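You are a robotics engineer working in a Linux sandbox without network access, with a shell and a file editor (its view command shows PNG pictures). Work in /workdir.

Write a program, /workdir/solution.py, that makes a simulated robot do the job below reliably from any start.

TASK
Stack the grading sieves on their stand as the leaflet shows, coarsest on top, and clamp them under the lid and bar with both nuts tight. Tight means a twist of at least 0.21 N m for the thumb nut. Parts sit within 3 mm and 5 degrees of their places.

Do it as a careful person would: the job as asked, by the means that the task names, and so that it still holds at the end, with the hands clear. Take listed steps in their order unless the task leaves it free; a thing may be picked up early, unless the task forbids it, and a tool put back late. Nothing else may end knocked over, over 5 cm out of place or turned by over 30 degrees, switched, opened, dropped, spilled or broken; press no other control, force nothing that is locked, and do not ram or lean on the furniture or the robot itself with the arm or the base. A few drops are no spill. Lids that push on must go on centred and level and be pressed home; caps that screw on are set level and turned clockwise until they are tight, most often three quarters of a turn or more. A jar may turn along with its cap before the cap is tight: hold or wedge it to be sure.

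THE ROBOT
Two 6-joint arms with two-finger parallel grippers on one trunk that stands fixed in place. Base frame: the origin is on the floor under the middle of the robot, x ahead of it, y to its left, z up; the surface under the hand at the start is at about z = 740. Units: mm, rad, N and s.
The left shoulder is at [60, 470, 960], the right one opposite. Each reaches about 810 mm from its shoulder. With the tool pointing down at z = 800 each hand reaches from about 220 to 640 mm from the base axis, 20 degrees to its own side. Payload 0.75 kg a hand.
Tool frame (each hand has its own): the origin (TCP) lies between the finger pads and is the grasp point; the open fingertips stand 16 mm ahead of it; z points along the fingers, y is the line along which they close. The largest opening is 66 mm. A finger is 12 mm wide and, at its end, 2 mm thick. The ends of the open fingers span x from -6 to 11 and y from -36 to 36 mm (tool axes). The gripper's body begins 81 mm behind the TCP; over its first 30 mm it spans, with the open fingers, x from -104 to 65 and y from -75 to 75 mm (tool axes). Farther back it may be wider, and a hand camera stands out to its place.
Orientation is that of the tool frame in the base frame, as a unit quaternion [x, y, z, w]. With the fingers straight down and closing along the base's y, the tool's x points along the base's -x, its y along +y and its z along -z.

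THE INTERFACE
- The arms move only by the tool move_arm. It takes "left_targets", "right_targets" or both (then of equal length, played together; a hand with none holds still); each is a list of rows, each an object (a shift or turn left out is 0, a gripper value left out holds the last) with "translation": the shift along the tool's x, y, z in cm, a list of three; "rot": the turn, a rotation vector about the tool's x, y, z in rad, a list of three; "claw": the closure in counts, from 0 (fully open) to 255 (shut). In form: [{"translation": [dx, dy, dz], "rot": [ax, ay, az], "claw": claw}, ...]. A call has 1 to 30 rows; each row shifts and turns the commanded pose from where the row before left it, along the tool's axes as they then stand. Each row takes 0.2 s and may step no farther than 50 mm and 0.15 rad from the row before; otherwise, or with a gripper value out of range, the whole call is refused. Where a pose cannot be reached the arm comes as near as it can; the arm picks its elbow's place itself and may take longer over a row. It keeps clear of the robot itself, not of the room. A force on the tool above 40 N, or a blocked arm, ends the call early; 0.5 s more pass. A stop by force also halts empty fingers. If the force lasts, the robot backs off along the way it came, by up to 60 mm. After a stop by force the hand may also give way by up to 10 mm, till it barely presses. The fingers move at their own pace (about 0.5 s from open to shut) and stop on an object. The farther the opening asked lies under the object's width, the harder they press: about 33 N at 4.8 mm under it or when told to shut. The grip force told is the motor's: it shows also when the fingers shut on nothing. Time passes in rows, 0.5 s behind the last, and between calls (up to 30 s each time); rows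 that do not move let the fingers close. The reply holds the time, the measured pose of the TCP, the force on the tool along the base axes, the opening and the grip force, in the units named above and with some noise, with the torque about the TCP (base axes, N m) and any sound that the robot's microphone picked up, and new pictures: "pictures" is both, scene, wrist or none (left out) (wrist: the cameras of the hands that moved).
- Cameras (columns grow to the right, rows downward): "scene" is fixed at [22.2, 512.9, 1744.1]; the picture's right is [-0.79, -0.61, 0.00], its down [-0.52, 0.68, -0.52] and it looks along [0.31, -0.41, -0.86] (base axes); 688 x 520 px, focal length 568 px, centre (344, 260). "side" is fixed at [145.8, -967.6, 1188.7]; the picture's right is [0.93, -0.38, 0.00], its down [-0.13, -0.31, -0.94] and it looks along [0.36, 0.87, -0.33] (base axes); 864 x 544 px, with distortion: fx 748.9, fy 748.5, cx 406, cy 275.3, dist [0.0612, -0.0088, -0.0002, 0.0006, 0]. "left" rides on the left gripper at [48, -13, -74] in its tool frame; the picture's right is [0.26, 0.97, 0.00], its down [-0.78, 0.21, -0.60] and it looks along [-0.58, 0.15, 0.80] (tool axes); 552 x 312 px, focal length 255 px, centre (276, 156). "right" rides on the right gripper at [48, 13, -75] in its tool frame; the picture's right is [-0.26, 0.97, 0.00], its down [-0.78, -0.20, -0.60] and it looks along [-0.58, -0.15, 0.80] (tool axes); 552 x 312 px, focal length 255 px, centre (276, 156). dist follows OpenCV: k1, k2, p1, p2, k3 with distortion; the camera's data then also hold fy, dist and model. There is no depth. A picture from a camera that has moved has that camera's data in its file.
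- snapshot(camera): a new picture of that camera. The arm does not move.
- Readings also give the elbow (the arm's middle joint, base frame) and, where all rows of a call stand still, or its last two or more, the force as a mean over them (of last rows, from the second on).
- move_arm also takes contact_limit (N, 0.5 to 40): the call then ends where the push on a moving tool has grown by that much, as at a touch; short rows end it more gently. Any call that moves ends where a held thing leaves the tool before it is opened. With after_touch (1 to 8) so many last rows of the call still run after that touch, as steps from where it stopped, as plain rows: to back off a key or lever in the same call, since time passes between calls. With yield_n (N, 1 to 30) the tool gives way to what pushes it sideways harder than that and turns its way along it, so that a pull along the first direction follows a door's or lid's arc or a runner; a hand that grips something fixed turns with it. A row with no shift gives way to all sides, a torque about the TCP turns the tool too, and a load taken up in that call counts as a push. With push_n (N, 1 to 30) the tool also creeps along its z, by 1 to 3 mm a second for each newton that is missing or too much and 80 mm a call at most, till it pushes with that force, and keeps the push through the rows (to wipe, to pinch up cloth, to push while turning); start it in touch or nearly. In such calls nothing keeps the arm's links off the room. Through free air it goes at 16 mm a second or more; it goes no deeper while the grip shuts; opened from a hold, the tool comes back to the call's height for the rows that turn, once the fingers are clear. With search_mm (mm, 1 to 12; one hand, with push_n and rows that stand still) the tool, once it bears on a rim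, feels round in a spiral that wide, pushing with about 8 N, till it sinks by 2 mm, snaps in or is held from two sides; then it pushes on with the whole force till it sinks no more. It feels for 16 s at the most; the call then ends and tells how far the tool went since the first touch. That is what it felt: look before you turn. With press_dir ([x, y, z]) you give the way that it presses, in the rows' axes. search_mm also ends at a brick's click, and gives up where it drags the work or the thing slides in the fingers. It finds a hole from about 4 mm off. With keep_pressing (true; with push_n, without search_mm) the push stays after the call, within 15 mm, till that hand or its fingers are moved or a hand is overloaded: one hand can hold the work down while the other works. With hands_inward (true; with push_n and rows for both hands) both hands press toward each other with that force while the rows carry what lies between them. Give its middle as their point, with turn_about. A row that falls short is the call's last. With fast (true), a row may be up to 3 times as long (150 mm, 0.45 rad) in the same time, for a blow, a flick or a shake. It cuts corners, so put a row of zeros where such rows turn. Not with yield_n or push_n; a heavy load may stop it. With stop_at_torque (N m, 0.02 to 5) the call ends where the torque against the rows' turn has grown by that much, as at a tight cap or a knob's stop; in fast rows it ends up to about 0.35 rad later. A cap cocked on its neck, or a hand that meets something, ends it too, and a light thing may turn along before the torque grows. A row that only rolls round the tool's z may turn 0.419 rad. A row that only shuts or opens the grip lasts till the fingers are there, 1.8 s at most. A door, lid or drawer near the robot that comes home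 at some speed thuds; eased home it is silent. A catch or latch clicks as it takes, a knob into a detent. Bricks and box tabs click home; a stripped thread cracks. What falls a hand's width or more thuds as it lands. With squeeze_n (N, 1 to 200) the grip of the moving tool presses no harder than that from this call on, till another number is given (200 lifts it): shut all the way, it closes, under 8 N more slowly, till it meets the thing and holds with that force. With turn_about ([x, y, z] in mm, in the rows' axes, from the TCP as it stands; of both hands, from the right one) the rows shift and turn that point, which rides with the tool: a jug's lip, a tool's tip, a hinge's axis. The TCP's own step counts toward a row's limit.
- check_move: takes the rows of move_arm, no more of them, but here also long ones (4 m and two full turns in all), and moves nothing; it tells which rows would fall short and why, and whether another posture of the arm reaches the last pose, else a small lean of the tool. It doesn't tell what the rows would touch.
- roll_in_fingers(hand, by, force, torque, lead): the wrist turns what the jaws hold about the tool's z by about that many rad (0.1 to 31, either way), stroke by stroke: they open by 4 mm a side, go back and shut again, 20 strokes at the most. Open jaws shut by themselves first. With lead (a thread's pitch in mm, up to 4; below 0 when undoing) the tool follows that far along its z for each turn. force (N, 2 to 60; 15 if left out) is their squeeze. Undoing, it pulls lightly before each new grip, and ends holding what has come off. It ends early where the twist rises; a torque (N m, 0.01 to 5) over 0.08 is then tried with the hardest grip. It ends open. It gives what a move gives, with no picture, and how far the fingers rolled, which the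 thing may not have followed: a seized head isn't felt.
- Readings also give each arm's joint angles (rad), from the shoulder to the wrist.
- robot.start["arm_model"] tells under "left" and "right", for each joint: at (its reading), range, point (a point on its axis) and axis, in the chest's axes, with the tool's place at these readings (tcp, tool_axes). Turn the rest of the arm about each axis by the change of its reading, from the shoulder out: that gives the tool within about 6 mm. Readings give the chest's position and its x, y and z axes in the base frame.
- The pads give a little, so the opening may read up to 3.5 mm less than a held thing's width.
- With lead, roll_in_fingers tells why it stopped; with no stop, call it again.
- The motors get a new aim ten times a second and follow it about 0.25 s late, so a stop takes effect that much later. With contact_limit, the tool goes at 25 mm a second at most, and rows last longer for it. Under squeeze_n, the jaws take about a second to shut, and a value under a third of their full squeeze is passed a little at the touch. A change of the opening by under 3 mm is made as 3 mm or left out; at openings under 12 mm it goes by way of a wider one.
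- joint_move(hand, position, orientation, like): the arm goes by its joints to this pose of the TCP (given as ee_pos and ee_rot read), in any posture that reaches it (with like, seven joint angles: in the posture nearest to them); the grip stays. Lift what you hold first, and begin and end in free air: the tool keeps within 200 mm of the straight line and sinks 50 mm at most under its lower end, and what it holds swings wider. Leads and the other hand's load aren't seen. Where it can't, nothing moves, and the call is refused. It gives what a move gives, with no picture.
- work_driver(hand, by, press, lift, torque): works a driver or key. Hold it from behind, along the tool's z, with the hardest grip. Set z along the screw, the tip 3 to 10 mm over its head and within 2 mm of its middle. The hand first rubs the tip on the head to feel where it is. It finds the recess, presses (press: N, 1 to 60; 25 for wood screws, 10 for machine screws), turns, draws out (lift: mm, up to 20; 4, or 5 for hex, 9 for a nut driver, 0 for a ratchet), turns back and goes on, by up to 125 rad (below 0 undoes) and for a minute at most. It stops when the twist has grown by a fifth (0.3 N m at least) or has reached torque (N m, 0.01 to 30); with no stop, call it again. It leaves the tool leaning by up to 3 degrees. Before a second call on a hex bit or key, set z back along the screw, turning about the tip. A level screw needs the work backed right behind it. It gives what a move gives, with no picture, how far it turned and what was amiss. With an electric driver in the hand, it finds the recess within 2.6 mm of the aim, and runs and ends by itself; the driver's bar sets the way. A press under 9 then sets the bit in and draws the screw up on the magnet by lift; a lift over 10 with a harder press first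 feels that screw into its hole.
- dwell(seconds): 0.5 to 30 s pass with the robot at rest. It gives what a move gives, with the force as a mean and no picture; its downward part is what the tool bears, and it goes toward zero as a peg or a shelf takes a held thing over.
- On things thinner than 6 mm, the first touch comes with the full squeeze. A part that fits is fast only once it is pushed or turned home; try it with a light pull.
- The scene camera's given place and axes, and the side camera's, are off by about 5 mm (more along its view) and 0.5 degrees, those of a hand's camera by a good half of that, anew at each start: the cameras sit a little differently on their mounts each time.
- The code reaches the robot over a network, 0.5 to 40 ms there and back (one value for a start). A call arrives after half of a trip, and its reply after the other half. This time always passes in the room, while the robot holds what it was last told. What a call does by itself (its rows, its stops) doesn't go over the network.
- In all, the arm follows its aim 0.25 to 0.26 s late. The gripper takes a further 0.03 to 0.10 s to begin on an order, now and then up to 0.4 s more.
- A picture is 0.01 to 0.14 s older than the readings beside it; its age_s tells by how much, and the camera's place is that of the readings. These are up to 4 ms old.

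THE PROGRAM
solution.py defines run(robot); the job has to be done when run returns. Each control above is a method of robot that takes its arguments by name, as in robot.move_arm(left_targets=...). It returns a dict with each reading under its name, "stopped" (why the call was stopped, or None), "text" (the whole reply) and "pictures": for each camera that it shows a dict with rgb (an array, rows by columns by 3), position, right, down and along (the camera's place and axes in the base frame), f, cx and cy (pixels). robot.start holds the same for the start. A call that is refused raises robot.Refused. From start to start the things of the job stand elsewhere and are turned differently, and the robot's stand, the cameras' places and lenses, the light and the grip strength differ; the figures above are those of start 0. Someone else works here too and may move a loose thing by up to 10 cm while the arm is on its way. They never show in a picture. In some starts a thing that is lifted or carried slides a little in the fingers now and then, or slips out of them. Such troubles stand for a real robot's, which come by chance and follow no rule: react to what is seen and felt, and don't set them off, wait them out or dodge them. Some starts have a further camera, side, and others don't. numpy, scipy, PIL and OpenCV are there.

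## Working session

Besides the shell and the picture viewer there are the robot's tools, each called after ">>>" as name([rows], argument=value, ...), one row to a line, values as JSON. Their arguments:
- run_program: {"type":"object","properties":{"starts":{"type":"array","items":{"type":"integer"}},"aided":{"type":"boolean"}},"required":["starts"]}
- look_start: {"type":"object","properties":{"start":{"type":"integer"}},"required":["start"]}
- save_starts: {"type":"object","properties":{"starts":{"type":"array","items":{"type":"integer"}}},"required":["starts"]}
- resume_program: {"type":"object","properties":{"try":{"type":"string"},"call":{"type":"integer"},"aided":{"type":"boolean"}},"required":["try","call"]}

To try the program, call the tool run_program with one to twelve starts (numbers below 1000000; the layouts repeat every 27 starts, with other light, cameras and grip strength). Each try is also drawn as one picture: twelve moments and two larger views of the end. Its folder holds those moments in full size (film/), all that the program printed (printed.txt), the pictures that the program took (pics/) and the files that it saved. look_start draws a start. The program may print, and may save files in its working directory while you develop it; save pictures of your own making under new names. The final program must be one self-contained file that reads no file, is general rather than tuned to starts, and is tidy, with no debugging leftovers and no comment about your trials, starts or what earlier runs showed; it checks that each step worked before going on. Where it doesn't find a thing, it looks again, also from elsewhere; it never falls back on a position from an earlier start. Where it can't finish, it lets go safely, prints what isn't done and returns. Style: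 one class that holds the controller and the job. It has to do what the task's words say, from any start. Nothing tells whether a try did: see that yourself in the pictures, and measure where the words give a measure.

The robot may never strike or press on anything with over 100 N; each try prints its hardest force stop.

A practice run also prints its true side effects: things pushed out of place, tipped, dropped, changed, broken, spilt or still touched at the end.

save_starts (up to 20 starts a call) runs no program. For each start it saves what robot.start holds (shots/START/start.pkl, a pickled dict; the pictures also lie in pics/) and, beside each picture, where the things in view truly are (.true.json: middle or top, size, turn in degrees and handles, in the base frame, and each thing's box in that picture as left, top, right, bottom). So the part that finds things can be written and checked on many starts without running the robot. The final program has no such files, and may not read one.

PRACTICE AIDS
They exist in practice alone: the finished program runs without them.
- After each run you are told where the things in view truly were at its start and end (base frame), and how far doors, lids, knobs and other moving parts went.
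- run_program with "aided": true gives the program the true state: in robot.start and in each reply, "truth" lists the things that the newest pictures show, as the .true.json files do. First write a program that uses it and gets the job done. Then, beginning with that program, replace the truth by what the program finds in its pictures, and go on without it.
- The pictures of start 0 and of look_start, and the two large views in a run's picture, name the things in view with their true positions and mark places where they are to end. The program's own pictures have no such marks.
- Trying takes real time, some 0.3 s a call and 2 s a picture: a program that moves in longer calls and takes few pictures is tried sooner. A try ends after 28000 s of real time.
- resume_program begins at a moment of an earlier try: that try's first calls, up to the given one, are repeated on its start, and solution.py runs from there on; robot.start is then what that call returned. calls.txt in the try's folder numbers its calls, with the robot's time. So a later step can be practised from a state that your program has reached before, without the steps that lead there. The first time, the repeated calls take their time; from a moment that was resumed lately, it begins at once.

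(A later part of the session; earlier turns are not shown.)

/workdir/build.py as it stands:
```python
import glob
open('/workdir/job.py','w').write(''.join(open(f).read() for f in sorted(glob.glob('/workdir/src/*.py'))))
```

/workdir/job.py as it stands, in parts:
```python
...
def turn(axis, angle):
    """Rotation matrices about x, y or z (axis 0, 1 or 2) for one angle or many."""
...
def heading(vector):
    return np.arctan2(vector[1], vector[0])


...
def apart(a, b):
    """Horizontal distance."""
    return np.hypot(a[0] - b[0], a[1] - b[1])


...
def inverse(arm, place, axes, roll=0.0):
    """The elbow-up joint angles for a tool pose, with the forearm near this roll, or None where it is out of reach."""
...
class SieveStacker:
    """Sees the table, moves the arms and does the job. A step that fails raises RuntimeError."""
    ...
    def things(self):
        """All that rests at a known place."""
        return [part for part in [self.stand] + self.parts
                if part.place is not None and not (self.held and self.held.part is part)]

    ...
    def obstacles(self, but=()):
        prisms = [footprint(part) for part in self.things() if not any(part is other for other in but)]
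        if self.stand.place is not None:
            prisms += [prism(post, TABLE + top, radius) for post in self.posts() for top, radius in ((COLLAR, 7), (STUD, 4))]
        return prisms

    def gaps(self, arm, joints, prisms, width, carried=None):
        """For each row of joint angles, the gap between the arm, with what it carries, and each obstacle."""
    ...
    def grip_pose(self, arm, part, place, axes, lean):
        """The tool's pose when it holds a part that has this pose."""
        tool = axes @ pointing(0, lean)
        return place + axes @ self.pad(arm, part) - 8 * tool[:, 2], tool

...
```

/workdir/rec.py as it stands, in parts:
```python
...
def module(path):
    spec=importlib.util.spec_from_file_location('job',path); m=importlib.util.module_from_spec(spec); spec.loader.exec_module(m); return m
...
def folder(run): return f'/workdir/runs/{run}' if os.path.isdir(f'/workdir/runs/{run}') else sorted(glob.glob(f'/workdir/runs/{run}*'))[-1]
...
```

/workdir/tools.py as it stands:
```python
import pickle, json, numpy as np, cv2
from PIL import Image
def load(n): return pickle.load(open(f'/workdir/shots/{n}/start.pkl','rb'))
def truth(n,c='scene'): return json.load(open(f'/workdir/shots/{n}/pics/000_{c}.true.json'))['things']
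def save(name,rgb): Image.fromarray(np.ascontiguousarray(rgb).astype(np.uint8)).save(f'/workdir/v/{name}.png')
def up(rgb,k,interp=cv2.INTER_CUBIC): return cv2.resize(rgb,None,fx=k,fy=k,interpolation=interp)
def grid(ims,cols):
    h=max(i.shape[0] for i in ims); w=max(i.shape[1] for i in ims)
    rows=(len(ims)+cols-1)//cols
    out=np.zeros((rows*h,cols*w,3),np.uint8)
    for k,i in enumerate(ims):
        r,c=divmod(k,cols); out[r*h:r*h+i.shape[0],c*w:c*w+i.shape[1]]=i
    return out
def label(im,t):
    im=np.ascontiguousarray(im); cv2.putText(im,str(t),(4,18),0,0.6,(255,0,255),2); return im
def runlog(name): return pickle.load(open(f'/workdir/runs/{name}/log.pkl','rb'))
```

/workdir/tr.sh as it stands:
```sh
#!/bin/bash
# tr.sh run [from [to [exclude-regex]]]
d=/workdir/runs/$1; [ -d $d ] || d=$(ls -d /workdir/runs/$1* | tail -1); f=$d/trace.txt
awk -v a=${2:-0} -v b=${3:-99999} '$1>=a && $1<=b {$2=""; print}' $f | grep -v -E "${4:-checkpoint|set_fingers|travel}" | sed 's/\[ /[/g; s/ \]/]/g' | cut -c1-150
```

```bash
cd /workdir && export OMP_NUM_THREADS=1 && cat t43.py; cat fake.py; cat > t54.py <<'E'
import sys,pickle,numpy as np,rec
m=rec.module('/workdir/job.py')
def load(run,call):
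    job=m.SieveStacker.__new__(m.SieveStacker); job.__dict__.update(pickle.load(open(rec.folder(run)+'/state_%d.pkl'%call,'rb'))); return job
if __name__=='__main__':
  for call in (46,88,108,171,193,500):
    job=load('027_start66',call)
    print(call,[(p.name,np.round(p.place).tolist(),round(np.degrees(m.heading(p.axes[:,0])))) for p in job.things() if p.kind in('stand','bar','nut','lid','pan')])
  bar=job.layers[-1]
  for arm in job.arms:
    print(arm.name,m.apart(bar.place,arm.shoulder))
    for lean in m.LEANS:
        out=[]
        for spun in bar.axes@m.turn(2,np.array([0,np.pi])):
            tcp,tool=job.grip_pose(arm,bar,bar.place,spun,lean)
            j=m.inverse(arm,tcp,tool)
            out.append(None if j is None else (np.round(j,1).tolist(),np.round(job.gaps(arm,j,job.obstacles(but=[bar]),50).min()), np.round(job.gaps(arm,j,job.obstacles(but=[bar]),50).argmin())))
        print('  ',round(np.degrees(lean)),out)
E
python t54.py
```

```text
"free spots at a checkpoint"
from vt import *
import pickle
run,n,name=sys.argv[1].split(':'); J=SieveStacker.__new__(SieveStacker); J.__dict__.update(pickle.load(open(rec.folder(run)+'/state_%s.pkl'%n,'rb')))
im=roomimage(J)[::-1,::-1].copy()
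pulls=J.plan_pulls()
for p in pulls: print(p.arm.name,p.places[0][:2],p.places[-1][:2],np.degrees(p.yaws[-1]),J.overreach(p.places[-1],p.yaws[-1]))
swept = [prism(place, 0, 14, BASE, yaw) for pull in pulls for place, yaw in zip(pull.places, pull.yaws)]
cells=np.dstack([GRID_X,GRID_Y]); m=prism_gap(cells,swept).min(-1)<0; im[m]=im[m]//2+60
part=[p for p in J.parts if p.name==name][0]; arm=J.arms[0]
reaches = [(arm, np.clip(apart(part.place, arm.shoulder) - 90, 430, 620)), (arm, 430)]
for s in J.free_spots(part,0,reaches,swept,count=30):
    plan=J.plan(part,s,np.eye(3),[arm]); print(s,apart(s,arm.shoulder).round(),plan and (round(plan.lean/DEG),round(plan.strain,1)), round(J.onward(arm,part,s,np.eye(3)),1))
    cv2.circle(im,(int((s[1]+800)/3),int((s[0]-150)/3)),3,(0,255,255) if plan else (255,0,0),-1)
print([(round(l/DEG),round(J.best_grip(arm,part,part.place,part.axes,l)[0],1)) for l in LEANS])
save('a',up(im[::-1,::-1].copy(),2))
"kinematic dry run of the planner on saved rooms: python fake.py [-v] layout[:seed] ...  (seed>0 shifts the room and shuffles the parts)"
from vt import *
import pickle,sys
VERB='-v' in sys.argv
class Fake(SieveStacker):
    def __init__(s,lay,seed=0):
        s.__dict__.update(pickle.load(open('/workdir/v/room_%d.pkl'%lay,'rb'))); s.now={'left_ft_force':[0,0,0],'right_ft_force':[0,0,0]}; s.log=[]; s.rng=np.random.default_rng([lay,seed]); s.worst=99; s.t=0; s.sightings=[]; s.seed=seed
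        for p in s.parts+[s.stand]: p.relays=0; p.lost=False
        for a in s.arms: a.q=s.posture(a,15,250,1040); a.w=66; a.parked=True; a.unsure=False
        if seed: s.perturb()
    def perturb(s):
        r=s.rng; yaw=r.uniform(-4,4)*DEG; R=turn(2,yaw); c=s.stand.place*[1,1,0]
        d=np.array([np.clip(c[0]+r.uniform(-30,30),440,650)-c[0],r.uniform(-40,40),0])
        if s.seed>=200: d,R=0*d,np.eye(3)
        P=np.dstack([GRID_X,GRID_Y,0*GRID_X]); Q=(P-c-d)@R+c
        for k,v in vars(s.room).items(): setattr(s.room,k,at_cells(v,Q))
        for p in s.things(): p.place=R@(p.place-c)+c+d; p.axes=R@p.axes
        rounds=s.layers[:8]; pl=[p.place for p in rounds]
        if 200>s.seed>=100:
            for p,k in zip(rounds,r.permutation(8)): p.place=pl[k]
        for n in range(230):
            p=s.parts[r.integers(11)]; q=p.place+(r.uniform(30,100) if n>=30 else r.uniform(0,25))*level(r.uniform(0,7)); pts=q+hull(p)@p.axes.T
            if p.kind!='bar' and prism_gap(pts,s.obstacles(but=[p])).min()>8 and at_cells(s.room.inside,pts).min()>5 and not at_cells(s.room.taken,pts).any():
                p.place=np.r_[q[:2],s.surface(q)]
                if n>=30: break
    def reading(s,a): return a.q-a.error[:6]
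    def opening(s,a): return a.w
    def resume(s,a): pass
    def relax(s,a): pass
    def move(s,a,path,step=0,**k):
        for q in path:
            if q is None: raise RuntimeError('cannot reach '+' '.join(f.name for f in __import__('traceback').extract_stack()[-5:-1]))
            if step<=20 and abs(q-a.q).max()>.5: s.log.append('JUMP%.1f:%s'%(abs(q-a.q).max(),'/'.join(f.name for f in __import__('traceback').extract_stack()[-4:-1])))
            s.t+=np.linalg.norm(forward(a,q)[0]-forward(a,a.q)[0])/(5*step or 200); a.q=q
        s.t+=1.5; a.parked=False; return True
    def drive(s,*a,**k): return True
    def settle(s,a,place,axes,*r,**k): s.t+=3; return s.move(a,[inverse(a,place,axes,a.q[3])])
    def sway(s,*a): pass
    def feel(s,a,w): s.move(a,[inverse(a,*s.tool_for(s.seat(s.held.part),s.held_pose().axes))])
    def roll(s,a,angle,pace,**k): s.t+=4; return not (k and pace<0.25)
    def set_fingers(s,a,w,sq=0): s.t+=2; a.w=w or 28; return a.w
    def look(s,a): tcp,tool=s.pose(a); s.t+=1; return SimpleNamespace(tcp=tcp,tool=tool,arm=a)
    def sight(s,view,part,guess,*a,**k): return SimpleNamespace(place=guess.place+s.rng.normal(size=3)*[.4,.4,0],axes=guess.axes,share=.8,match=.8)
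    def hunt(s,views,part,*a): return s.sight(None,part,part)
    def centre_camera(s,a,nut): nut.place=nut.place-6*UP
    def pull(s,p):
        SieveStacker.pull(s,p); s.stand.place=s.stand.place+s.rng.normal(size=3)*[5,5,0]; s.stand.axes=s.stand.axes@turn(2,s.rng.normal()*.07); s.log.append('pull'+p.arm.name[0])
    def draw_stand(s):
        SieveStacker.draw_stand(s); s.log.append('STAND%s/%d(%d)'%(np.int32(s.stand.place[:2]),heading(s.stand.axes[:,0])/DEG,s.overreach(s.stand.place,heading(s.stand.axes[:,0]))+NUT_REACH))
    def take(s,part,plan):
        s.log.append('%s:%s%d/%.0f'%(part.name[:3],plan.arm.name[0],round(plan.lean/DEG),plan.strain)); SieveStacker.take(s,part,plan)
    def set_down(s,place,axes): s.log[-1]+='>%d,%d'%tuple(place[:2]); SieveStacker.set_down(s,place,axes)
    def attempt(s,step):
        if getattr(s,'n',0)>1: raise SystemError
        r=SieveStacker.attempt(step); s.n=getattr(s,'n',0)+bool(r)
        if r and not hasattr(s,'pic'): s.pic=roomimage(s)
        return r
if __name__=='__main__':
  for arg in [a for a in sys.argv[1:] if a!='-v']:
    lay,seed=(list(map(int,arg.split(':')))+[0])[:2]
    t=time.process_time(); f=Fake(lay,seed); msg=[]; first=roomimage(f)
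    if VERB:
        try: f.carry_on()
        finally: save('a',grid([first,roomimage(f)],2)); print(*f.log)
    else:
        import io,contextlib; o=io.StringIO()
        with contextlib.redirect_stdout(o):
            try: f.work()
            except SystemError: print('Not done')
        msg=[l for l in o.getvalue().split('\n') if l and 'stacked' not in l]
        if msg: save('f_%d_%d'%(lay,seed),label(grid([first,f.pic],2),arg))
    print(arg,'FAIL' if any('Not done' in m for m in msg) else 'hiccup' if msg else 'ok',*[l for l in dict.fromkeys(f.log) if not __import__('re').match(r'...:.[012]*/[012]$',l)],'| %ds cpu%d'%(f.t,time.process_time()-t),*dict.fromkeys(m[:90] for m in msg),flush=True)
46 [('stand', [521.0, 107.0, 740.0], 163), ('pan', [325.0, 27.0, 740.0], 0), ('lid', [646.0, -320.0, 746.0], 0), ('bar', [325.0, -225.0, 755.0], 90), ('first nut', [345.0, 137.0, 740.0], 0), ('second nut', [287.0, 434.0, 742.0], 0)]
88 [('stand', [521.0, 107.0, 740.0], 163), ('pan', [487.0, 396.0, 747.0], 0), ('lid', [646.0, -320.0, 746.0], 0), ('bar', [360.0, -26.0, 740.0], -1), ('first nut', [345.0, 137.0, 740.0], 0), ('second nut', [287.0, 434.0, 742.0], 0)]
108 [('stand', [521.0, 107.0, 740.0], 163), ('pan', [487.0, 396.0, 747.0], 0), ('lid', [646.0, -320.0, 746.0], 0), ('bar', [395.0, -19.0, 740.0], 0), ('first nut', [345.0, 137.0, 740.0], 0), ('second nut', [287.0, 434.0, 742.0], 0)]
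171 [('stand', [521.0, 107.0, 740.0], 163), ('pan', [487.0, 396.0, 747.0], 0), ('lid', [498.0, 588.0, 737.0], -90), ('bar', [395.0, -19.0, 740.0], 0), ('first nut', [330.0, 250.0, 750.0], 30), ('second nut', [287.0, 434.0, 742.0], 0)]
193 [('stand', [347.0, 91.0, 738.0], -175), ('pan', [487.0, 396.0, 747.0], 0), ('lid', [498.0, 588.0, 737.0], -90), ('bar', [395.0, -19.0, 740.0], 0), ('first nut', [330.0, 250.0, 750.0], 30), ('second nut', [287.0, 434.0, 742.0], 0)]
500 [('stand', [348.0, 92.0, 740.0], -175), ('pan', [346.0, 91.0, 760.0], -10), ('lid', [347.0, 92.0, 914.0], 5), ('bar', [395.0, -19.0, 740.0], 0), ('first nut', [330.0, 250.0, 750.0], 30), ('second nut', [287.0, 434.0, 742.0], 0)]
left 592.7521310256805
   0 [([1.0, 1.1, 0.7, -0.0, 1.3, 1.0], np.float64(-16.0), np.int64(4)), None]
   10 [([1.0, 1.0, 0.9, -0.2, 1.1, 1.1], np.float64(-20.0), np.int64(4)), None]
   -10 [None, ([1.0, 1.1, 0.8, -0.2, 1.2, -2.1], np.float64(-9.0), np.int64(4))]
   20 [([1.1, 1.0, 1.1, -0.4, 1.0, 1.3], np.float64(-19.0), np.int64(4)), None]
   -20 [None, ([1.1, 1.0, 0.9, -0.4, 1.0, -1.9], np.float64(-17.0), np.int64(4))]
   30 [([1.2, 0.9, 1.2, -0.6, 0.9, 1.5], np.float64(-19.0), np.int64(4)), None]
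   -30 [None, ([1.1, 1.0, 1.1, -0.6, 0.9, -1.7], np.float64(-20.0), np.int64(4))]
   42 [([1.2, 1.0, 1.2, -0.9, 0.9, 1.8], np.float64(-14.0), np.int64(6)), None]
   -42 [None, ([1.2, 1.0, 1.2, -0.9, 0.9, -1.4], np.float64(-19.0), np.int64(4))]
   48 [([1.2, 1.0, 1.3, -1.1, 0.9, 2.0], np.float64(-9.0), np.int64(6)), None]
   55 [([1.3, 1.0, 1.3, -1.2, 1.0, 2.1], np.float64(-4.0), np.int64(6)), None]
right 562.2967805662444
   0 [([1.0, 1.0, 1.0, -0.0, 1.1, 1.0], np.float64(-16.0), np.int64(4)), ([0.9, 1.0, 0.9, -0.0, 1.2, -2.2], np.float64(3.0), np.int64(5))]
   10 [([1.0, 0.9, 1.2, -0.2, 1.0, 1.1], np.float64(-20.0), np.int64(4)), None]
   -10 [([0.9, 1.1, 0.8, 0.1, 1.3, 0.9], np.float64(-7.0), np.int64(4)), ([1.0, 1.0, 1.1, -0.2, 1.0, -2.1], np.float64(-9.0), np.int64(4))]
   20 [([1.1, 0.9, 1.3, -0.4, 0.8, 1.3], np.float64(-19.0), np.int64(4)), None]
   -20 [None, ([1.0, 0.9, 1.2, -0.4, 0.9, -1.9], np.float64(-17.0), np.int64(4))]
   30 [([1.1, 0.8, 1.4, -0.7, 0.8, 1.6], np.float64(-19.0), np.int64(4)), None]
   -30 [None, ([1.1, 0.9, 1.3, -0.7, 0.8, -1.6], np.float64(-20.0), np.int64(4))]
   42 [([1.2, 0.9, 1.5, -1.0, 0.8, 1.9], np.float64(-14.0), np.int64(6)), None]
   -42 [None, ([1.1, 0.9, 1.4, -1.0, 0.8, -1.3], np.float64(-19.0), np.int64(4))]
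   48 [([1.2, 0.9, 1.5, -1.2, 0.9, 2.1], np.float64(-9.0), np.int64(6)), None]
   55 [([1.3, 0.9, 1.5, -1.3, 0.9, 2.2], np.float64(-4.0), np.int64(6)), None]
```

View /workdir/runs/027_start66/film.png

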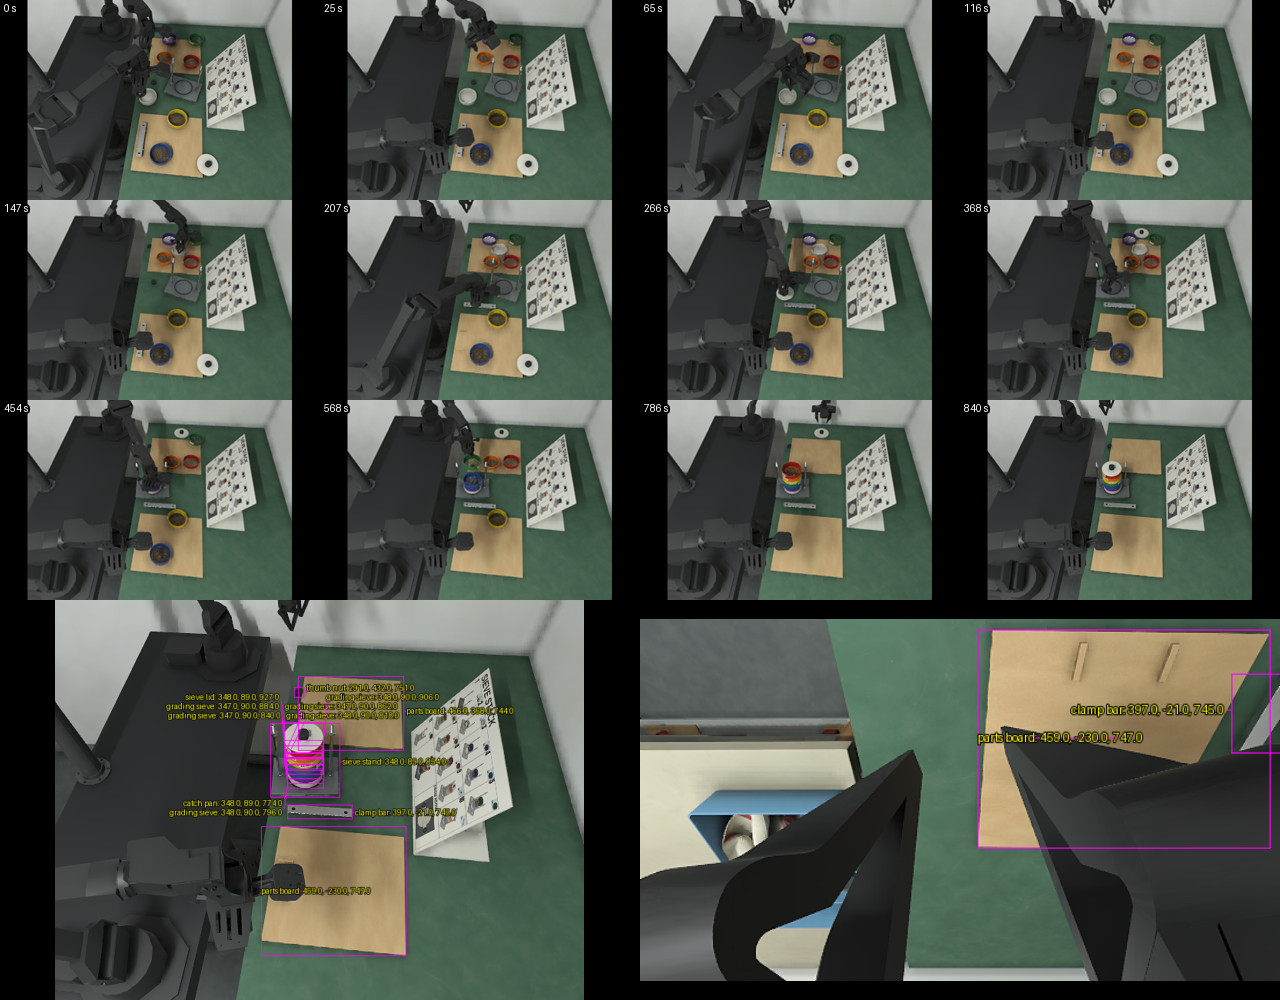

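```bash
cd /workdir && export OMP_NUM_THREADS=1 && cat vt.py | head -60; ls runs | tr '\n' ' ' | cut -c1-3000; time python fake.py 12 12:200 12:201; grep -h "was not at its place" runs/02*/trace.txt | awk '{print $5,$6,$7}' | sort | uniq -c
```

```text
"vision test bench"
import rec, tools, time, sys
from tools import save, grid, label, up
exec(open('/workdir/build.py').read()); exec(compile(open('/workdir/job.py').read(),'/workdir/job.py','exec')); np.set_printoptions(suppress=True,precision=1,linewidth=200)
V=lambda start: SieveStacker(SimpleNamespace(start=start))
COL=np.array([[40,90,60],[220,180,130],[128,128,128],[150,60,200],[40,80,230],[0,220,0],[240,220,0],[255,130,0],[230,0,0]],'u1')
def views_of(run):
    L=rec.read(run); v=V(L[0][2]); out=[]
    for n,k,r in L:
        if 'left_width' in r: v.now=r
        for c in r['pictures']:
            if c!='side': w=v.develop(r,c); w.name=c; out.append(w)
    T={(t['name'],tuple(t['centre'])):t for n,k,r in L for t in r.get('truth',[])}
    return v,out,list(T.values())
def overlay(v,view,part,pose,im,k,col=(255,0,255)):
    for t,o in outlines(part,pose.axes.T@(view.eye-pose.place)):
        for u in (v.project(view,o[:,0]@pose.axes.T+pose.place)[0]+.5)*k-.5:
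            if abs(u).max()<5000: cv2.circle(im,tuple(int(round(a)) for a in u),0 if k<2 else 1,col,-1)
HALF=dict(sieve=14.5,pan=14.5,lid=12.5,bar=5,nut=8,stand=114.5)
def error(T,part):
    if part.place is None: return None
    c=part.place+HALF[part.kind]*(part.axes[:,2] if part.kind!='stand' else UP)
    T=[t for t in T if t['name'].split()[-1]==part.kind]
    if not T: return None
    t=min(T,key=lambda t:apart(t['centre'],c)); return c-t['centre'],t
def roomimage(v):
    r=v.room; im=np.zeros(r.inside.shape+(3,),'u1'); im[r.inside>0]=(40,90,60); im[r.on_board>0]=(220,180,130); im[r.taken]//=2; im[...,2]=np.where(r.height>0,(r.height-740).clip(0,255),im[...,2]); im[r.walls<0]=(90,0,0)
    cells=np.dstack([GRID_X,GRID_Y])
    for p in v.things(): im[prism_gap(cells,footprint(p))[...,0]<0]=COL[LABELS.index(p.name)] if p.kind=='sieve' else (255,255,255) if p.kind!='nut' else (255,0,255)
    return im[::-1,::-1]
003_start0 004_start9 005_start9 006_start16 007_start9 008_start9 009_start9 010_start9 011_start9 012_start0 013_start0 014_start27 014_start28 014_start29 014_start30 014_start31 014_start32 014_start33 014_start34 014_start35 014_start36 014_start37 014_start39 015_start0 016_start0 017_start0 018_start0 019_start0 020_start0 021_start1 021_start10 021_start11 021_start2 021_start3 021_start4 021_start5 021_start6 021_start7 021_start8 022_start13 022_start14 022_start15 022_start16 022_start17 022_start18 022_start19 022_start20 022_start21 022_start22 023_start23 023_start24 023_start25 023_start26 023_start27 023_start28 023_start29 023_start30 023_start31 023_start32 023_start34 023_start38 024_start23 025_start30 026_start23 026_start25 026_start29 026_start30 026_start34 026_start36 026_start39 026_start41 026_start43 026_start45 026_start46 026_start47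 027_start54 027_start55 027_start59 027_start60 027_start61 027_start62 027_start64 027_start65 027_start66 027_start67 027_start69 027_start71 
12 ok pan:l0/0>486,394 bar:r0/1>360,-26 lid:r20/1>312,58 lid:l0/0>498,586 fir:l0/0>330,250 pulll STAND[361  92]/-174(525) pur:l-10/2 blu:r-10/3 yel:r30/2 bar:l30/4 sec:l0/7>432,406 | 1321s cpu52
12:200 ok pan:l0/0>336,256 bar:r0/0>348,-98 bar:r0/0>372,-98 lid:r30/2>312,46 lid:l0/0>540,412 fir:l0/0>408,436 pulll STAND[367 100]/-170(521) pur:l-10/2 blu:r-30/7 gre:l-10/1 yel:l30/2 sec:l0/7>426,376 | 1337s cpu68
12:201 ok pan:l0/0>528,406 bar:r0/1>360,-26 lid:r30/2>402,-104 lid:l30/2>474,598 fir:l0/0>336,250 pulll STAND[358  88]/173(537) blu:r-10/2 yel:r30/2 bar:l30/5 | 1238s cpu50
      1 RuntimeError('the blue was
      6 RuntimeError('the first nut
      2 RuntimeError('the orange was
      3 RuntimeError('the pan was
      1 RuntimeError('the purple was
      1 RuntimeError('the red was
      3 RuntimeError('the second nut
      1 RuntimeError('the yellow was
real	3m26.150s
user	2m49.893s
sys	0m1.815s
```

```bash
cd /workdir && export OMP_NUM_THREADS=1 && python t46.py 027_start{61,66,54,55,59,60,62,64,65,67,69,71} 2>&1 | tail -40; grep -n '!!' runs/027_start65/trace.txt runs/027_start67/trace.txt
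```

```text
027_start61 650 0 l -10 xy   0.0  -0.0 in   0.0 z966 tilt0 over  -7.9 let_go
027_start61 754 0 l -10 xy   0.0  -0.0 in   0.0 z970 tilt2 over  -4.7 let_go
027_start54 543 0 r   0 xy   0.0   0.0 in   0.0 z966 tilt0 over -11.1 let_go
027_start54 648 0 l   0 xy  -2.4  -2.1 in  -1.7 z972 tilt1 over  -2.0 feel let_go
027_start55 498 0 r  10 xy   1.0  -0.2 in   0.9 z970 tilt1 over  -4.9 let_go
027_start55 615 0 l   0 xy  -1.0  -0.2 in  -0.7 z969 tilt3 over  -6.4 let_go
027_start59 584 0 l   0 xy   2.0   0.9 in   2.2 z977 tilt2 over  -0.7 feel let_go
027_start59 683 0 r   0 xy   0.0   0.0 in   0.0 z972 tilt1 over  -5.2 let_go
027_start60 480 0 r  10 xy  -1.0   0.2 in  -0.8 z976 tilt1 over   0.0 feel let_go
027_start60 588 0 l  10 xy   0.0  -0.0 in   0.0 z968 tilt1 over  -7.2 let_go
027_start62 474 0 l   0 xy   0.2  -1.0 in   0.8 z967 tilt2 over  -8.4 let_go
027_start62 571 0 r   0 xy   0.3   1.0 in   0.7 z970 tilt2 over  -7.0 let_go
027_start64 485 0 r  10 xy   0.9   0.3 in   0.5 z968 tilt2 over  -7.6 let_go
027_start64 590 0 l   0 xy   0.8  -0.6 in   0.7 z972 tilt1 over  -4.9 let_go
027_start65 740 0 l   0 xy   0.2  -1.4 in   1.4 z974 tilt2 over  -2.6 feel let_go
027_start65 840 0 l   0 xy  -0.6   0.8 in  -0.6 z971 tilt1 over  -5.1 let_go
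027_start67 467 0 r  10 xy   5.1   0.4 in   4.8 z977 tilt2 over  -1.2 feel !!
027_start67 477 1 r  10 xy   1.1   0.9 in   1.4 z970 tilt12 over  -3.7 !! let_go
027_start67 513 0 r  10 xy   0.6   0.8 in   0.5 z971 tilt1 over  -5.8 let_go
027_start67 626 0 l   0 xy   0.1   1.0 in   0.7 z968 tilt2 over  -7.4 let_go
027_start69 525 0 l   0 xy   1.0   0.1 in   0.7 z970 tilt1 over  -6.4 let_go
027_start69 625 0 l   0 xy   0.0  -0.0 in   0.0 z967 tilt2 over  -7.3 let_go
027_start71 528 0 r   0 xy   0.0   0.0 in   0.0 z970 tilt1 over  -6.3 let_go
027_start71 633 0 l   0 xy   0.0  -0.0 in   0.0 z966 tilt0 over  -9.0 let_go
24 first 23 in 18
runs/027_start65/trace.txt:692: 619 1001.1    !! slip_on RuntimeError('the bar does not go over the stud')
runs/027_start65/trace.txt:760: 675 1093.5    !! slip_on RuntimeError('the bar does not go over the stud')
runs/027_start67/trace.txt:545: 477  809.0    !! slip_on RuntimeError('the right arm cannot reach that far')
runs/027_start67/trace.txt:711: 599 1027.9    !! take RuntimeError('the first nut was not at its place')
```

```bash
cd /workdir && export OMP_NUM_THREADS=1 && ./tr.sh 027_start65 575 720 'checkpoint|set_fingers|travel|held' | head -150; cat runs/027_start65/printed.txt
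```

```text
576  sight lid [417.7 112.2 912.9] d[-0.3 -0.3 0.9] t0.4 y41.6 m0.91 s0.85 err[-5.3 6.1 -1.6] T0/171.0
576  best_sight studs [416.9 111.1 737.6] d[-1.8 -1.8 -1.2] t0.0 y41.6 m0.82 s0.82 err[-5. 6.1 -1.9] T0/-140.0
578  sight lid [417.6 112.6 911.5] d[-0.1 0.4 -1.4] t0.3 y41.6 m1.00 s0.95 err[-5.4 6.6 -3.] T0/171.0
578  take bar plan(left lean 0 strain 0.7)
581  sight bar [411.4 638.6 740.9] d[-1.6 -0.9 -6.1] t0.1 y29.8 m1.00 s0.69 err[-17.5 3.6 0.9] T0/-151.0
581  sight bar [413.5 639.9 739.6] d[0.5 0.4 1.8] t1.1 y29.9 m1.00 s0.71 err[-15.4 5. -0.4] T0/-151.0
583  sight bar [412. 638.7 737.9] d[0.5 0.1 -9.1] t0.1 y29.7 m1.00 s0.73 err[-17. 3.7 -2.1] T0/-151.0
583  sight bar [414. 639.9 737.2] d[2.5 1.3 -3.7] t0.9 y29.8 m1.00 s0.73 err[-15. 5. -2.8] T0/-151.0
583  grasp bar plan(left lean 0 strain 0.7) 45
584  settle True 1 miss [1.3 0.8 -0.] [-0.2 0.2 -0.2] F [-1.3 0.1 2.6]
587  settle True 2 miss [0.8 -0. -0.1] [0.2 -0.2 0.1] F [-4.4 -2. 2.1]
591  sight bar [412.2 641. 781.8] d[1.8 1.2 -1.1] t0.2 y29.4 m0.95 s0.34 err[-15.8 5. -3.2] T0/-151.0
591  bring bar
593  sight bar [358.1 172.2 989.6] d[0.1 -0.1 0.1] t0.3 y41.7 m0.93 s0.35 err[-6.9 2.1 -1.4] T1/-139.0
593  sight bar [358.4 172.4 989.6] d[0.4 0.2 0.] t0.4 y41.7 m0.95 s0.36 err[-6.6 2.4 -1.4] T1/-139.0
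595  slip_on bar
596  sight bar [415.2 109.8 968.2] d[0. -0. -0.2] t0.3 y41.5 m0.85 s0.32 err[-6.8 2.8 -1.8] T1/-139.0
596  sight bar [416.1 111.5 966.] d[1. 1.7 -2.3] t1.0 y41.2 m0.93 s0.35 err[-6. 4.5 -4.] T1/-139.0
599  settle True 3 miss [0.2 0.3 -0.2] [-0.1 0. 0.1] F [10.2 -11.8 0.5]
601  sight bar [417. 110.8 965.3] d[0.1 0.2 0.2] t1.3 y41.4 m0.85 s0.32 err[-6.1 3.8 -3.7] T2/-139.0
601  sight bar [416.8 111.3 963.4] d[-0. 0.7 -1.8] t2.3 y40.9 m0.93 s0.35 err[-6.4 4.2 -5.6] T2/-139.0
601  misfit bar 0.5 [-0.9 0.5 0.] [0.1 -0.7 -1.1]
603  feel 4 [-5.1 -1.6 9.9] F [-1.7 0.9 -1.2]
604  sight bar NONE
604  sight bar [410.1 110.6 947.3] d[-1.7 0.8 -1.1] t6.5 y45.5 m0.58 s0.24 err[-8.5 3.4 -7.7] T11/-137.0
604  misfit bar 17.0 [-0.9 -0.3 0.] [-6.8 -0.9 8.8]
612  settle False 6 miss [0.6 -0.2 0.1] [-0.7 -0.9 0.1] F [-5.4 5.1 -2.2]
614  sight bar NONE
614  sight bar [420.2 117.4 963.] d[5.2 3.2 0.7] t1.5 y39.8 m0.95 s0.40 err[-3.9 7.5 -6.] T1/-141.0
614  misfit bar -1.7 [-1. 0.3 0.] [3.3 5.9 -3.5]
616  feel 4 [9.1 5.8 25.1] F [-4.3 3.9 -3.3]
617  sight bar [426.2 117.4 963.7] d[0.2 0.1 0.1] t2.9 y39.5 m0.98 s0.41 err[-4. 7.5 -5.3] T2/-141.0
617  sight bar [426.2 117.3 963.7] d[0.2 0. 0.2] t3.0 y39.4 m0.95 s0.40 err[-4. 7.4 -5.3] T2/-141.0
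617  misfit bar 28.8 [-0.8 0.5 0.] [9.3 5.9 25.2]
619  !! slip_on RuntimeError('the bar does not go over the stud')
619  recover
620  settle True 0 miss [-0.1 0.1 2.2] [-0.1 -0.1 -0.2] F [-11. 11.4 -7.4]
620  set_aside
620  set_down [486. 562. 748.]
622  sight bar [485.4 562.6 796.9] d[-0. 0.1 0.1] t0.1 y-0.2 m0.89 s0.37 err[-10.6 8.6 -6.1] T1/179.0
622  sight bar [485.1 562.2 798.4] d[-0.3 -0.2 1.7] t1.7 y0.2 m0.91 s0.37 err[-10.8 8.1 -4.6] T1/179.0
623  settle True 0 miss [2.5 -1.3 -0.1] [-0.3 -0.5 0.] F [0.1 -0.1 2.9]
624  let_go
626  settle True 0 miss [-0.6 -0.9 0.5] [-0.1 -0. -0.3] F [0.8 0.4 -6.4]
627  sight bar [478.4 560.9 746.1] d[-4. -1.8 -8.9] t0.1 y0.7 m1.00 s0.73 err[-15.6 6.9 -1.9] T0/180.0
627  sight bar [480.6 561. 745.3] d[-1.8 -1.7 2.] t1.0 y0.8 m1.00 s0.74 err[-13.3 7. -2.7] T0/180.0
627  mount bar
627  see_support bar plan(left lean 0 strain 0.0)
630  sight lid [417.3 111.8 912.8] d[-0.3 -0.8 1.3] t0.3 y41.6 m0.90 s0.83 err[-5.7 5.7 -1.7] T0/171.0
630  best_sight studs [416.8 111. 737.3] d[-1.3 -1. -1.5] t0.0 y41.4 m0.88 s0.88 err[-5.2 6. -2.2] T0/-140.0
632  sight lid [418. 112.8 911.6] d[0.6 1. -1.2] t0.3 y41.6 m1.00 s0.94 err[-5. 6.7 -2.9] T0/171.0
632  take bar plan(left lean 0 strain 0.0)
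635  sight bar [477.7 561. 748.2] d[-0.8 0.1 -6.8] t0.1 y0.8 m1.00 s0.69 err[-16.3 7. 0.2] T0/180.0
635  sight bar [479.6 560.9 747.3] d[1.2 0. 1.2] t1.4 y0.9 m1.00 s0.70 err[-14.3 7. -0.7] T0/180.0
637  sight bar [479.1 560.7 746.] d[1.5 -0.3 -9.] t0.1 y0.7 m1.00 s0.73 err[-14.9 6.7 -2.] T0/180.0
637  sight bar [480.8 560.6 745.6] d[3.1 -0.4 -2.5] t1.3 y0.8 m1.00 s0.73 err[-13.1 6.7 -2.4] T0/180.0
637  grasp bar plan(left lean 0 strain 0.0) 45
638  settle True 1 miss [1.2 -0.3 -0.4] [0.2 0.2 0.1] F [0.7 -0.1 3.2]
642  settle True 3 miss [0.1 0. 0.4] [-0.2 -0.1 -0.2] F [-0.8 -0.1 1.9]
646  sight bar [480. 561.4 787.3] d[0.4 0.2 -1.9] t0.6 y0.3 m0.92 s0.32 err[-12.9 7.4 -2.7] T0/180.0
646  bring bar
648  sight bar [359.3 173.9 990.4] d[0.1 -0.1 0.1] t0.2 y41.4 m1.00 s0.37 err[-6.7 3. -0.6] T1/-140.0
648  sight bar [359.5 174.1 990.6] d[0.3 0.1 0.2] t0.5 y41.5 m0.97 s0.36 err[-6.5 3.2 -0.4] T1/-140.0
650  slip_on bar
651  sight bar [417.1 113.2 968.7] d[-0. -0. -0.] t0.7 y41.5 m0.82 s0.30 err[-5.8 4.1 -2.3] T0/-139.0
651  sight bar [417.1 113.9 966.8] d[-0.1 0.7 -1.9] t1.4 y41.1 m0.97 s0.35 err[-6. 4.8 -4.2] T0/-139.0
656  settle True 5 miss [-0.8 0.3 -1.6] [-0.4 1.1 -0.3] F [1.8 -2.3 2.]
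658  sight bar [416.9 112.5 963.3] d[-0.1 0.2 -0.] t0.7 y41.7 m0.66 s0.24 err[-6.2 5.5 -5.7] T1/-139.0
658  sight bar [418.2 113.8 963.5] d[1.3 1.5 0.2] t1.4 y41.7 m0.92 s0.34 err[-4.9 6.8 -5.5] T1/-139.0
658  misfit bar -1.3 [-1. -0.2 0.] [0.8 1.8 -3.]
660  feel 4 [-4.5 1.4 7.1] F [-2.3 2.4 -1.4]
661  sight bar NONE
661  sight bar [411.8 114.1 946.1] d[-1.2 0.7 0.4] t5.2 y46.2 m0.57 s0.23 err[-6.6 5.8 -9.9] T11/-136.0
661  misfit bar 14.1 [-0.8 -0.6 0.] [-5.7 2.1 7.5]
668  settle True 5 miss [-0.4 -0.4 -0.1] [0. 0.2 -0.1] F [12.4 -11.9 2.2]
670  sight bar NONE
670  sight bar [419.1 115. 962.9] d[2.9 1. 1.4] t1.3 y39.6 m0.95 s0.38 err[-4. 7. -6.1] T1/-141.0
670  misfit bar -2.1 [-1. 0. 0.] [1.6 3. -3.7]
672  feel 4 [1.4 3.1 14.9] F [3.8 -4.1 2.4]
673  sight bar NONE
673  sight bar [419. 113.5 953.2] d[0.2 -1.6 -0.2] t6.6 y37.8 m0.69 s0.25 err[-2.6 7. -2.8] T11/-142.0
673  misfit bar 23.0 [0.6 0.8 0.] [1.6 1.5 14.7]
675  !! slip_on RuntimeError('the bar does not go over the stud')
675  recover
676  settle True 0 miss [-0.1 0.1 2.] [0. -0. -0.] F [-9.9 11.3 -5.4]
676  set_aside
676  set_down [486. 562. 748.]
678  sight bar [486.1 561.7 796.8] d[0. 0.2 0.1] t0.4 y-0.3 m0.57 s0.23 err[-9.9 7.6 -3.2] T4/-180.0
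678  sight bar [482.6 562.1 795.9] d[-3.5 0.6 -0.9] t4.0 y1.2 m0.97 s0.36 err[-13.1 8. -4.2] T4/-180.0
679  settle True 0 miss [1.2 0.3 0.4] [-0.1 -0.2 -0.2] F [1.2 -0.7 1.8]
680  let_go
682  settle True 0 miss [2.8 0.7 3.1] [0.1 -0.5 0.1] F [6.4 0.9 -5.4]
683  sight bar [481.8 561.2 745.6] d[-2.4 -0.2 -9.4] t0.1 y0.0 m1.00 s0.73 err[-16.2 7.2 -2.4] T0/179.0
683  sight bar [483.6 561.1 745.1] d[-0.6 -0.2 1.4] t1.0 y0.1 m1.00 s0.74 err[-14.4 7.2 -2.9] T0/179.0
683  mount bar
683  see_support bar plan(left lean 0 strain 0.0)
686  sight lid [417.3 112.1 912.3] d[-0.7 -0.7 0.7] t0.3 y41.6 m0.93 s0.85 err[-5.7 6.1 -2.2] T0/171.0
686  best_sight studs [416.7 111.2 736.9] d[-1.5 -1.5 -1.4] t0.0 y41.5 m0.88 s0.88 err[-5.2 6.2 -2.6] T0/-140.0
688  sight lid [418.2 112.7 912.] d[1. 0.6 -0.2] t0.3 y41.6 m1.00 s0.94 err[-4.8 6.7 -2.5] T0/171.0
688  take bar plan(left lean 0 strain 0.0)
691  sight bar [479.6 561.2 748.2] d[-2.2 0.1 -6.8] t0.1 y0.0 m1.00 s0.69 err[-18.4 7.2 0.2] T0/179.0
691  sight bar [482.2 561.4 746.7] d[0.5 0.2 1.1] t1.0 y0.1 m1.00 s0.71 err[-15.7 7.4 -1.3] T0/179.0
693  sight bar [481.7 560.9 745.2] d[2. -0.3 -9.8] t0.1 y0.1 m1.00 s0.73 err[-16.3 6.9 -2.8] T0/179.0
693  sight bar [483.1 560.8 744.9] d[3.5 -0.5 -3.2] t1.5 y0.2 m1.00 s0.74 err[-14.8 6.9 -3.1] T0/179.0
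693  grasp bar plan(left lean 0 strain 0.0) 45
694  settle True 1 miss [0.9 -0.5 -0.4] [0.1 0.4 -0.1] F [0.5 -0.2 3.]
696  settle True 1 miss [-1.2 0.4 0.8] [0.2 0.1 0.3] F [-3.5 -1.6 1.9]
700  sight bar [482.5 561.1 785.8] d[1.1 0.4 -1.9] t0.6 y0.2 m0.92 s0.32 err[-14.4 8.2 -3.2] T0/179.0
700  bring bar
702  sight bar [361. 173.9 991.1] d[0.1 -0.1 0.1] t0.1 y41.6 m0.97 s0.34 err[-6.1 2.9 -0.9] T0/-139.0
702  sight bar [361.3 174.3 991.2] d[0.4 0.3 0.2] t0.2 y41.7 m0.97 s0.34 err[-5.6 3.3 -0.8] T0/-139.0
704  slip_on bar
705  sight bar [417.4 112.9 968.7] d[0. -0. -0.] t0.4 y41.6 m0.87 s0.31 err[-5.6 3.9 -2.3] T0/-139.0
705  sight bar [418.4 114.8 966.6] d[1.1 1.8 -2.1] t0.7 y41.4 m0.95 s0.35 err[-4.6 5.8 -4.4] T0/-139.0
708  settle True 3 miss [-0. 0.7 -0.7] [0.1 0.2 0.1] F [11.4 -11.1 0.7]
710  sight bar [417.1 111.9 966.8] d[0.1 0.1 0.2] t1.4 y41.4 m0.78 s0.27 err[-6. 4. -2.2] T2/-140.0
710  sight bar [418.1 113.7 964.5] d[1.1 1.8 -2.1] t2.2 y41.0 m0.92 s0.33 err[-5.1 5.7 -4.5] T2/-140.0
710  misfit bar 0.3 [-1. 0.3 0.] [0.4 1.8 -2.6]
712  feel 4 [0.4 -0.5 -3.9] F [-3.2 1.9 -3.1]
713  sight bar [417.8 111.6 935.1] d[0. -0. -0.1] t2.0 y40.8 m0.66 s0.24 err[-5.3 6.7 -5.9] T1/-140.0
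713  sight bar [418.2 111.9 935.6] d[0.5 0.3 0.4] t2.1 y40.6 m0.68 s0.25 err[-4.9 6.9 -5.4] T1/-140.0
713  misfit bar -1.4 [-0.8 0.6 0.] [0.1 -0.2 -4.]
713  let_go
715  settle True 0 miss [-0.4 0.3 0.5] [-0.2 -0.1 0.] F [0.8 -1.2 -4.2]
716  sight bar [419.7 113.7 935.1] d[2.1 1.9 0.] t0.1 y40.4 m0.73 s0.54 err[-3.3 8.7 -5.9] T0/-140.0
716  sight bar [421.3 113.7 936.5] d[3.5 2. 1.5] t6.6 y40.0 m0.73 s0.55 err[-2.2 8.8 -4.5] T0/-140.0
716  misfit bar -3.9 [-0.1 -0. 0.] [2. 1.9 -3.9]
716  centre bar plan(left lean 0 strain 0.0)
716  mount first nut
716  see_support first nut plan(left lean 0 strain 0.2)
719  sight lid [418.9 112.3 910.6] d[0.6 -0.4 -1.4] t0.0 y41.6 m0.63 s0.57 err[-4.2 6.3 -3.9] T0/171.0
719  best_sight bar NONE
Setback: the bar does not go over the stud
Setback: the bar does not go over the stud
The sieves are stacked and clamped.
real 2463 s cpu 133 s
```

```bash
cd /workdir && export OMP_NUM_THREADS=1 && ./tr.sh 027_start67 440 520 'checkpoint|set_fingers|held' | head -120
```

```text
440  travel right [327.4 -47.1 1029.4] miss [-0.1 -0.3 0.6]
441  sight lid [381.2 37.8 914.9] d[-0.8 -1.3 1.] t0.1 y54.4 m0.53 s0.49 err[6.2 -2.2 0.4] T0/101.0
441  best_sight bar [380.1 37.1 941.7] d[0.2 -0.4 -0.2] t0.1 y54.3 m0.78 s0.78 err[6.1 -1.9 0.7] T0/-126.0
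442  travel right [336.2 -22.5 1017.6] miss [1.5 0.2 1.7]
443  see_tip second nut
443  best_sight stud [337.5 -21.3 951.9] d[-0.4 -0.4 -0.] t0.0 y-0.0 m0.63 s0.63
443  take second nut plan(right lean 10 strain 0.8)
445  travel right [426.9 -448.4 839.2] miss [2. 1.3 0.3]
446  sight second nut [438.9 -455.9 742.7] d[-0.7 2.2 2.7] t0.0 y-45.6 m0.99 s0.99 err[6.9 1.1 2.7] T0/-134.0
446  sight second nut [438.6 -455.4 743.2] d[-0.9 2.6 1.9] t1.2 y-45.6 m0.97 s0.97 err[6.7 1.4 3.2] T0/-134.0
448  sight second nut [438.7 -455.9 741.5] d[-0.2 -0. 1.5] t0.0 y-45.6 m0.98 s0.98 err[6.7 1.1 1.5] T0/-134.0
448  sight second nut [438.5 -455.2 742.1] d[-0.4 0.7 -0.6] t2.1 y-45.6 m0.97 s0.97 err[6.6 1.6 2.1] T0/-134.0
448  grasp second nut plan(right lean 10 strain 0.8) 45
449  settle True 1 miss [1. 0.9 -0.5] [-0.1 0.3 -0.1] F [0.7 1.2 1.9]
450  settle True 0 miss [0.3 -0.4 -0.4] [0.1 0.1 -0.] F [-6.9 0.1 4.]
454  sight second nut [441.2 -454.1 785.1] d[0.6 0.1 -0.3] t1.4 y-45.9 m0.98 s0.73 err[7.2 0.7 1.1] T0/-135.0
454  bring second nut
455  travel right [291.6 -96.6 1024.2] miss [0.9 0.3 -0.2]
456  sight second nut [291.6 -94.4 995.6] d[-0.1 -0. -0.2] t0.0 y84.4 m0.53 s0.39 err[6.6 -3.4 1.6] T2/-4.0
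456  sight second nut [292.8 -90.9 990.9] d[1.1 3.4 -4.8] t0.8 y84.4 m0.70 s0.49 err[7.8 0.2 -3.1] T2/-4.0
458  slip_on second nut
459  sight second nut [336.1 -22.8 972.3] d[0.1 0.1 -0.1] t0.4 y84.2 m0.68 s0.47 err[7.1 0.3 -3.7] T2/-5.0
459  sight second nut [335.3 -25.3 976.] d[-0.7 -2.5 3.6] t1.7 y84.2 m0.74 s0.52 err[6.3 -2.5 0.] T2/-5.0
465  settle False 6 miss [-0.4 -0.1 -2.2] [0.1 -0. -0.1] F [-1. -1. 1.]
467  sight second nut [339.3 -23.6 964.4] d[0. 0.1 -0.1] t0.3 y84.2 m0.72 s0.49 err[8.3 0.4 -4.6] T2/-5.0
467  sight second nut [338.3 -26.3 968.3] d[-1. -2.6 3.8] t2.0 y84.2 m0.84 s0.59 err[7.3 -2.6 -0.8] T2/-5.0
467  misfit second nut -1.2 [0. -0.3 0.] [0.8 -4.3 -1.7]
469  feel 2.5 [-0.1 -6.4 4.9] F [-3.4 -5.1 -3.5]
470  sight second nut [337.2 -29. 963.7] d[0.1 -0.2 -0.] t3.5 y84.7 m0.41 s0.27 err[6.1 -4.5 -2.3] T27/-5.0
470  sight second nut [336.9 -27.1 966.8] d[-0.2 1.6 3.1] t15.3 y84.7 m0.60 s0.39 err[5.7 -4.2 0.6] T27/-5.0
470  misfit second nut 11.9 [-0.1 -1. 0.] [-0.6 -5.2 7.9]
475  settle True 3 miss [-0.8 -0.4 -1.] [0.7 -0. -0.1] F [0.3 -0.6 -4.4]
477  sight second nut [337.4 -24.7 963.7] d[0. -0.3 -0.1] t0.3 y84.0 m0.55 s0.38 err[6.3 -4.7 1.7] T12/-5.0
477  sight second nut [337.8 -21.5 963.5] d[0.5 2.9 -0.3] t10.3 y84.0 m0.72 s0.47 err[6.7 -2.9 1.4] T12/-5.0
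477  misfit second nut -3.7 [-0.1 -1. 0.] [0.4 0.5 -6.4]
477  !! slip_on RuntimeError('the right arm cannot reach that far')
477  recover
478  settle True 0 miss [1.8 0.5 0.8] [-0.1 -0. 0.2] F [-7.9 -15.4 -6.6]
478  set_aside
478  set_down [468. -398. 748.]
479  travel right [469.1 -397.8 826.4] miss [2.4 0.2 -0.7]
480  sight second nut [466.3 -398.1 798.8] d[0.2 -0. -0.] t0.2 y-0.4 m0.72 s0.50 err[6.2 -0.1 1.8] T2/-89.0
480  sight second nut [466.6 -397.9 798.3] d[0.5 0.1 -0.5] t1.1 y-0.4 m0.89 s0.64 err[6.4 -0. 1.3] T2/-89.0
481  settle True 0 miss [-0. 2. -0.4] [0. -0. 0.2] F [-7.8 -2.1 3.2]
482  let_go
484  settle True 0 miss [-0.1 0.2 1.3] [0.3 -0.1 0.] F [0.5 0.1 -5.]
485  sight second nut [469.1 -399.8 749.2] d[-0.1 0.2 1.2] t0.1 y-0.1 m0.98 s0.98 err[6.1 0.2 1.2] T0/-89.0
485  sight second nut [468.8 -399.7 749.1] d[-0.4 0.4 0.4] t1.9 y-0.1 m0.93 s0.93 err[6. 0.2 1.1] T0/-89.0
485  mount second nut
485  see_support second nut plan(right lean 10 strain 0.6)
487  travel right [328.4 -48.8 1030.4] miss [-0.9 1.3 -0.4]
488  sight lid [381.2 38.1 914.7] d[0.4 1.4 -0.2] t0.1 y54.4 m0.53 s0.49 err[6.2 -1.9 0.2] T0/101.0
488  best_sight bar [380.2 37.4 941.5] d[0.4 -0.5 -0.2] t0.1 y54.3 m0.74 s0.74 err[6.2 -1.6 0.5] T0/-126.0
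489  travel right [337. -22.9 1018.2] miss [-0. 1.2 0.9]
490  see_tip second nut
490  best_sight stud [338.1 -20.9 951.7] d[0.3 -0.4 0.] t0.0 y0.0 m0.79 s0.79
490  take second nut plan(right lean 10 strain 0.6)
492  travel right [451.4 -399.5 848.8] miss [2.5 -0.3 -1.5]
493  sight second nut [469. -400.2 749.5] d[-0.1 -0.3 1.5] t0.0 y-0.1 m0.92 s0.92 err[6. -0.2 1.5] T0/-89.0
493  sight second nut [468.2 -399.8 750.3] d[-0.9 0. 1.1] t2.5 y-0.1 m0.92 s0.92 err[5.5 0. 2.3] T0/-89.0
495  sight second nut [469.1 -399.7 748.7] d[0.1 0.4 0.7] t0.1 y-0.1 m0.92 s0.92 err[6.1 0.3 0.7] T0/-89.0
495  sight second nut [468.5 -399.3 749.2] d[-0.5 0.8 -0.3] t2.3 y-0.1 m0.92 s0.92 err[5.7 0.5 1.2] T0/-89.0
495  grasp second nut plan(right lean 10 strain 0.6) 45
496  settle True 1 miss [-0.3 0.1 -0.1] [0.1 -0.1 -0.2] F [-7.3 -0.7 3.]
502  settle True 5 miss [-1.4 0.4 -0.9] [0.1 0.1 0.2] F [6.9 1.7 -4.6]
506  sight second nut [470.8 -400.2 793.4] d[-0.2 0.3 -0.4] t1.2 y-0.2 m0.99 s0.75 err[5.9 -0.3 -0.6] T0/-89.0
506  bring second nut
507  travel right [291.3 -91.4 1016.5] miss [1.9 -1.9 0.7]
508  sight second nut [290.9 -91.2 994.7] d[-0.3 0.2 0.] t0.3 y54.5 m0.59 s0.40 err[5.9 -2.3 0.7] T1/-35.0
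508  sight second nut [291.3 -91. 994.3] d[0.1 0.4 -0.4] t1.3 y54.5 m0.80 s0.53 err[6.2 -2.2 0.3] T1/-35.0
510  slip_on second nut
511  sight second nut [336.9 -21.3 974.1] d[-0.1 0.1 -0.1] t0.2 y54.5 m0.64 s0.42 err[5.9 -2.3 0.1] T2/-35.0
511  sight second nut [337. -21.5 974.1] d[0. -0. -0.1] t0.6 y54.5 m0.76 s0.51 err[6. -2.4 0.1] T2/-35.0
511  settle True 0 miss [0.4 -0.4 -0.4] [0.5 0.3 -0.2] F [0.5 1. 3.3]
513  sight second nut [336.6 -20.6 963.9] d[-0. 0.1 -0.] t0.2 y54.1 m0.72 s0.48 err[5.6 -1.7 0.9] T1/-35.0
513  sight second nut [336.5 -20.8 964.1] d[-0.2 -0.1 0.2] t0.1 y54.1 m0.78 s0.52 err[5.5 -1.8 1.1] T1/-35.0
513  misfit second nut -5.8 [0. -0. 0.] [-1.1 0.9 -5.8]
515  sight second nut [337.1 -20.4 958.2] d[0.1 -0.1 0.] t0.5 y54.1 m0.60 s0.40 err[5.1 -1.5 0.2] T0/-35.0
515  sight second nut [337.2 -20.3 958.] d[0.2 0.1 -0.2] t1.4 y54.1 m0.83 s0.57 err[5.3 -1.5 -0.] T0/-35.0
515  misfit second nut -0.4 [0.1 -0.2 0.] [-0.5 1.2 -0.7]
515  let_go
517  settle True 0 miss [0.3 0.9 0.4] [0.1 -0.2 -0.1] F [1.2 1.4 -5.2]
518  sight second nut [336.7 -20.5 959.3] d[-0.6 0. 1.3] t0.0 y54.1 m0.91 s0.91 err[4.7 -1.5 1.3] T0/-35.0
518  sight second nut [336.5 -20.5 959.4] d[-0.8 -0.3 1.5] t0.9 y54.1 m0.90 s0.90 err[4.6 -1.6 1.4] T0/-35.0
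518  misfit second nut 0.6 [0. -0. 0.] [-1. 1. 0.6]
518  centre second nut plan(right lean 10 strain 0.6)
518  tighten second nut
520  travel right [336.1 -19.1 996.8] miss [0.7 -1.4 1.9]
```

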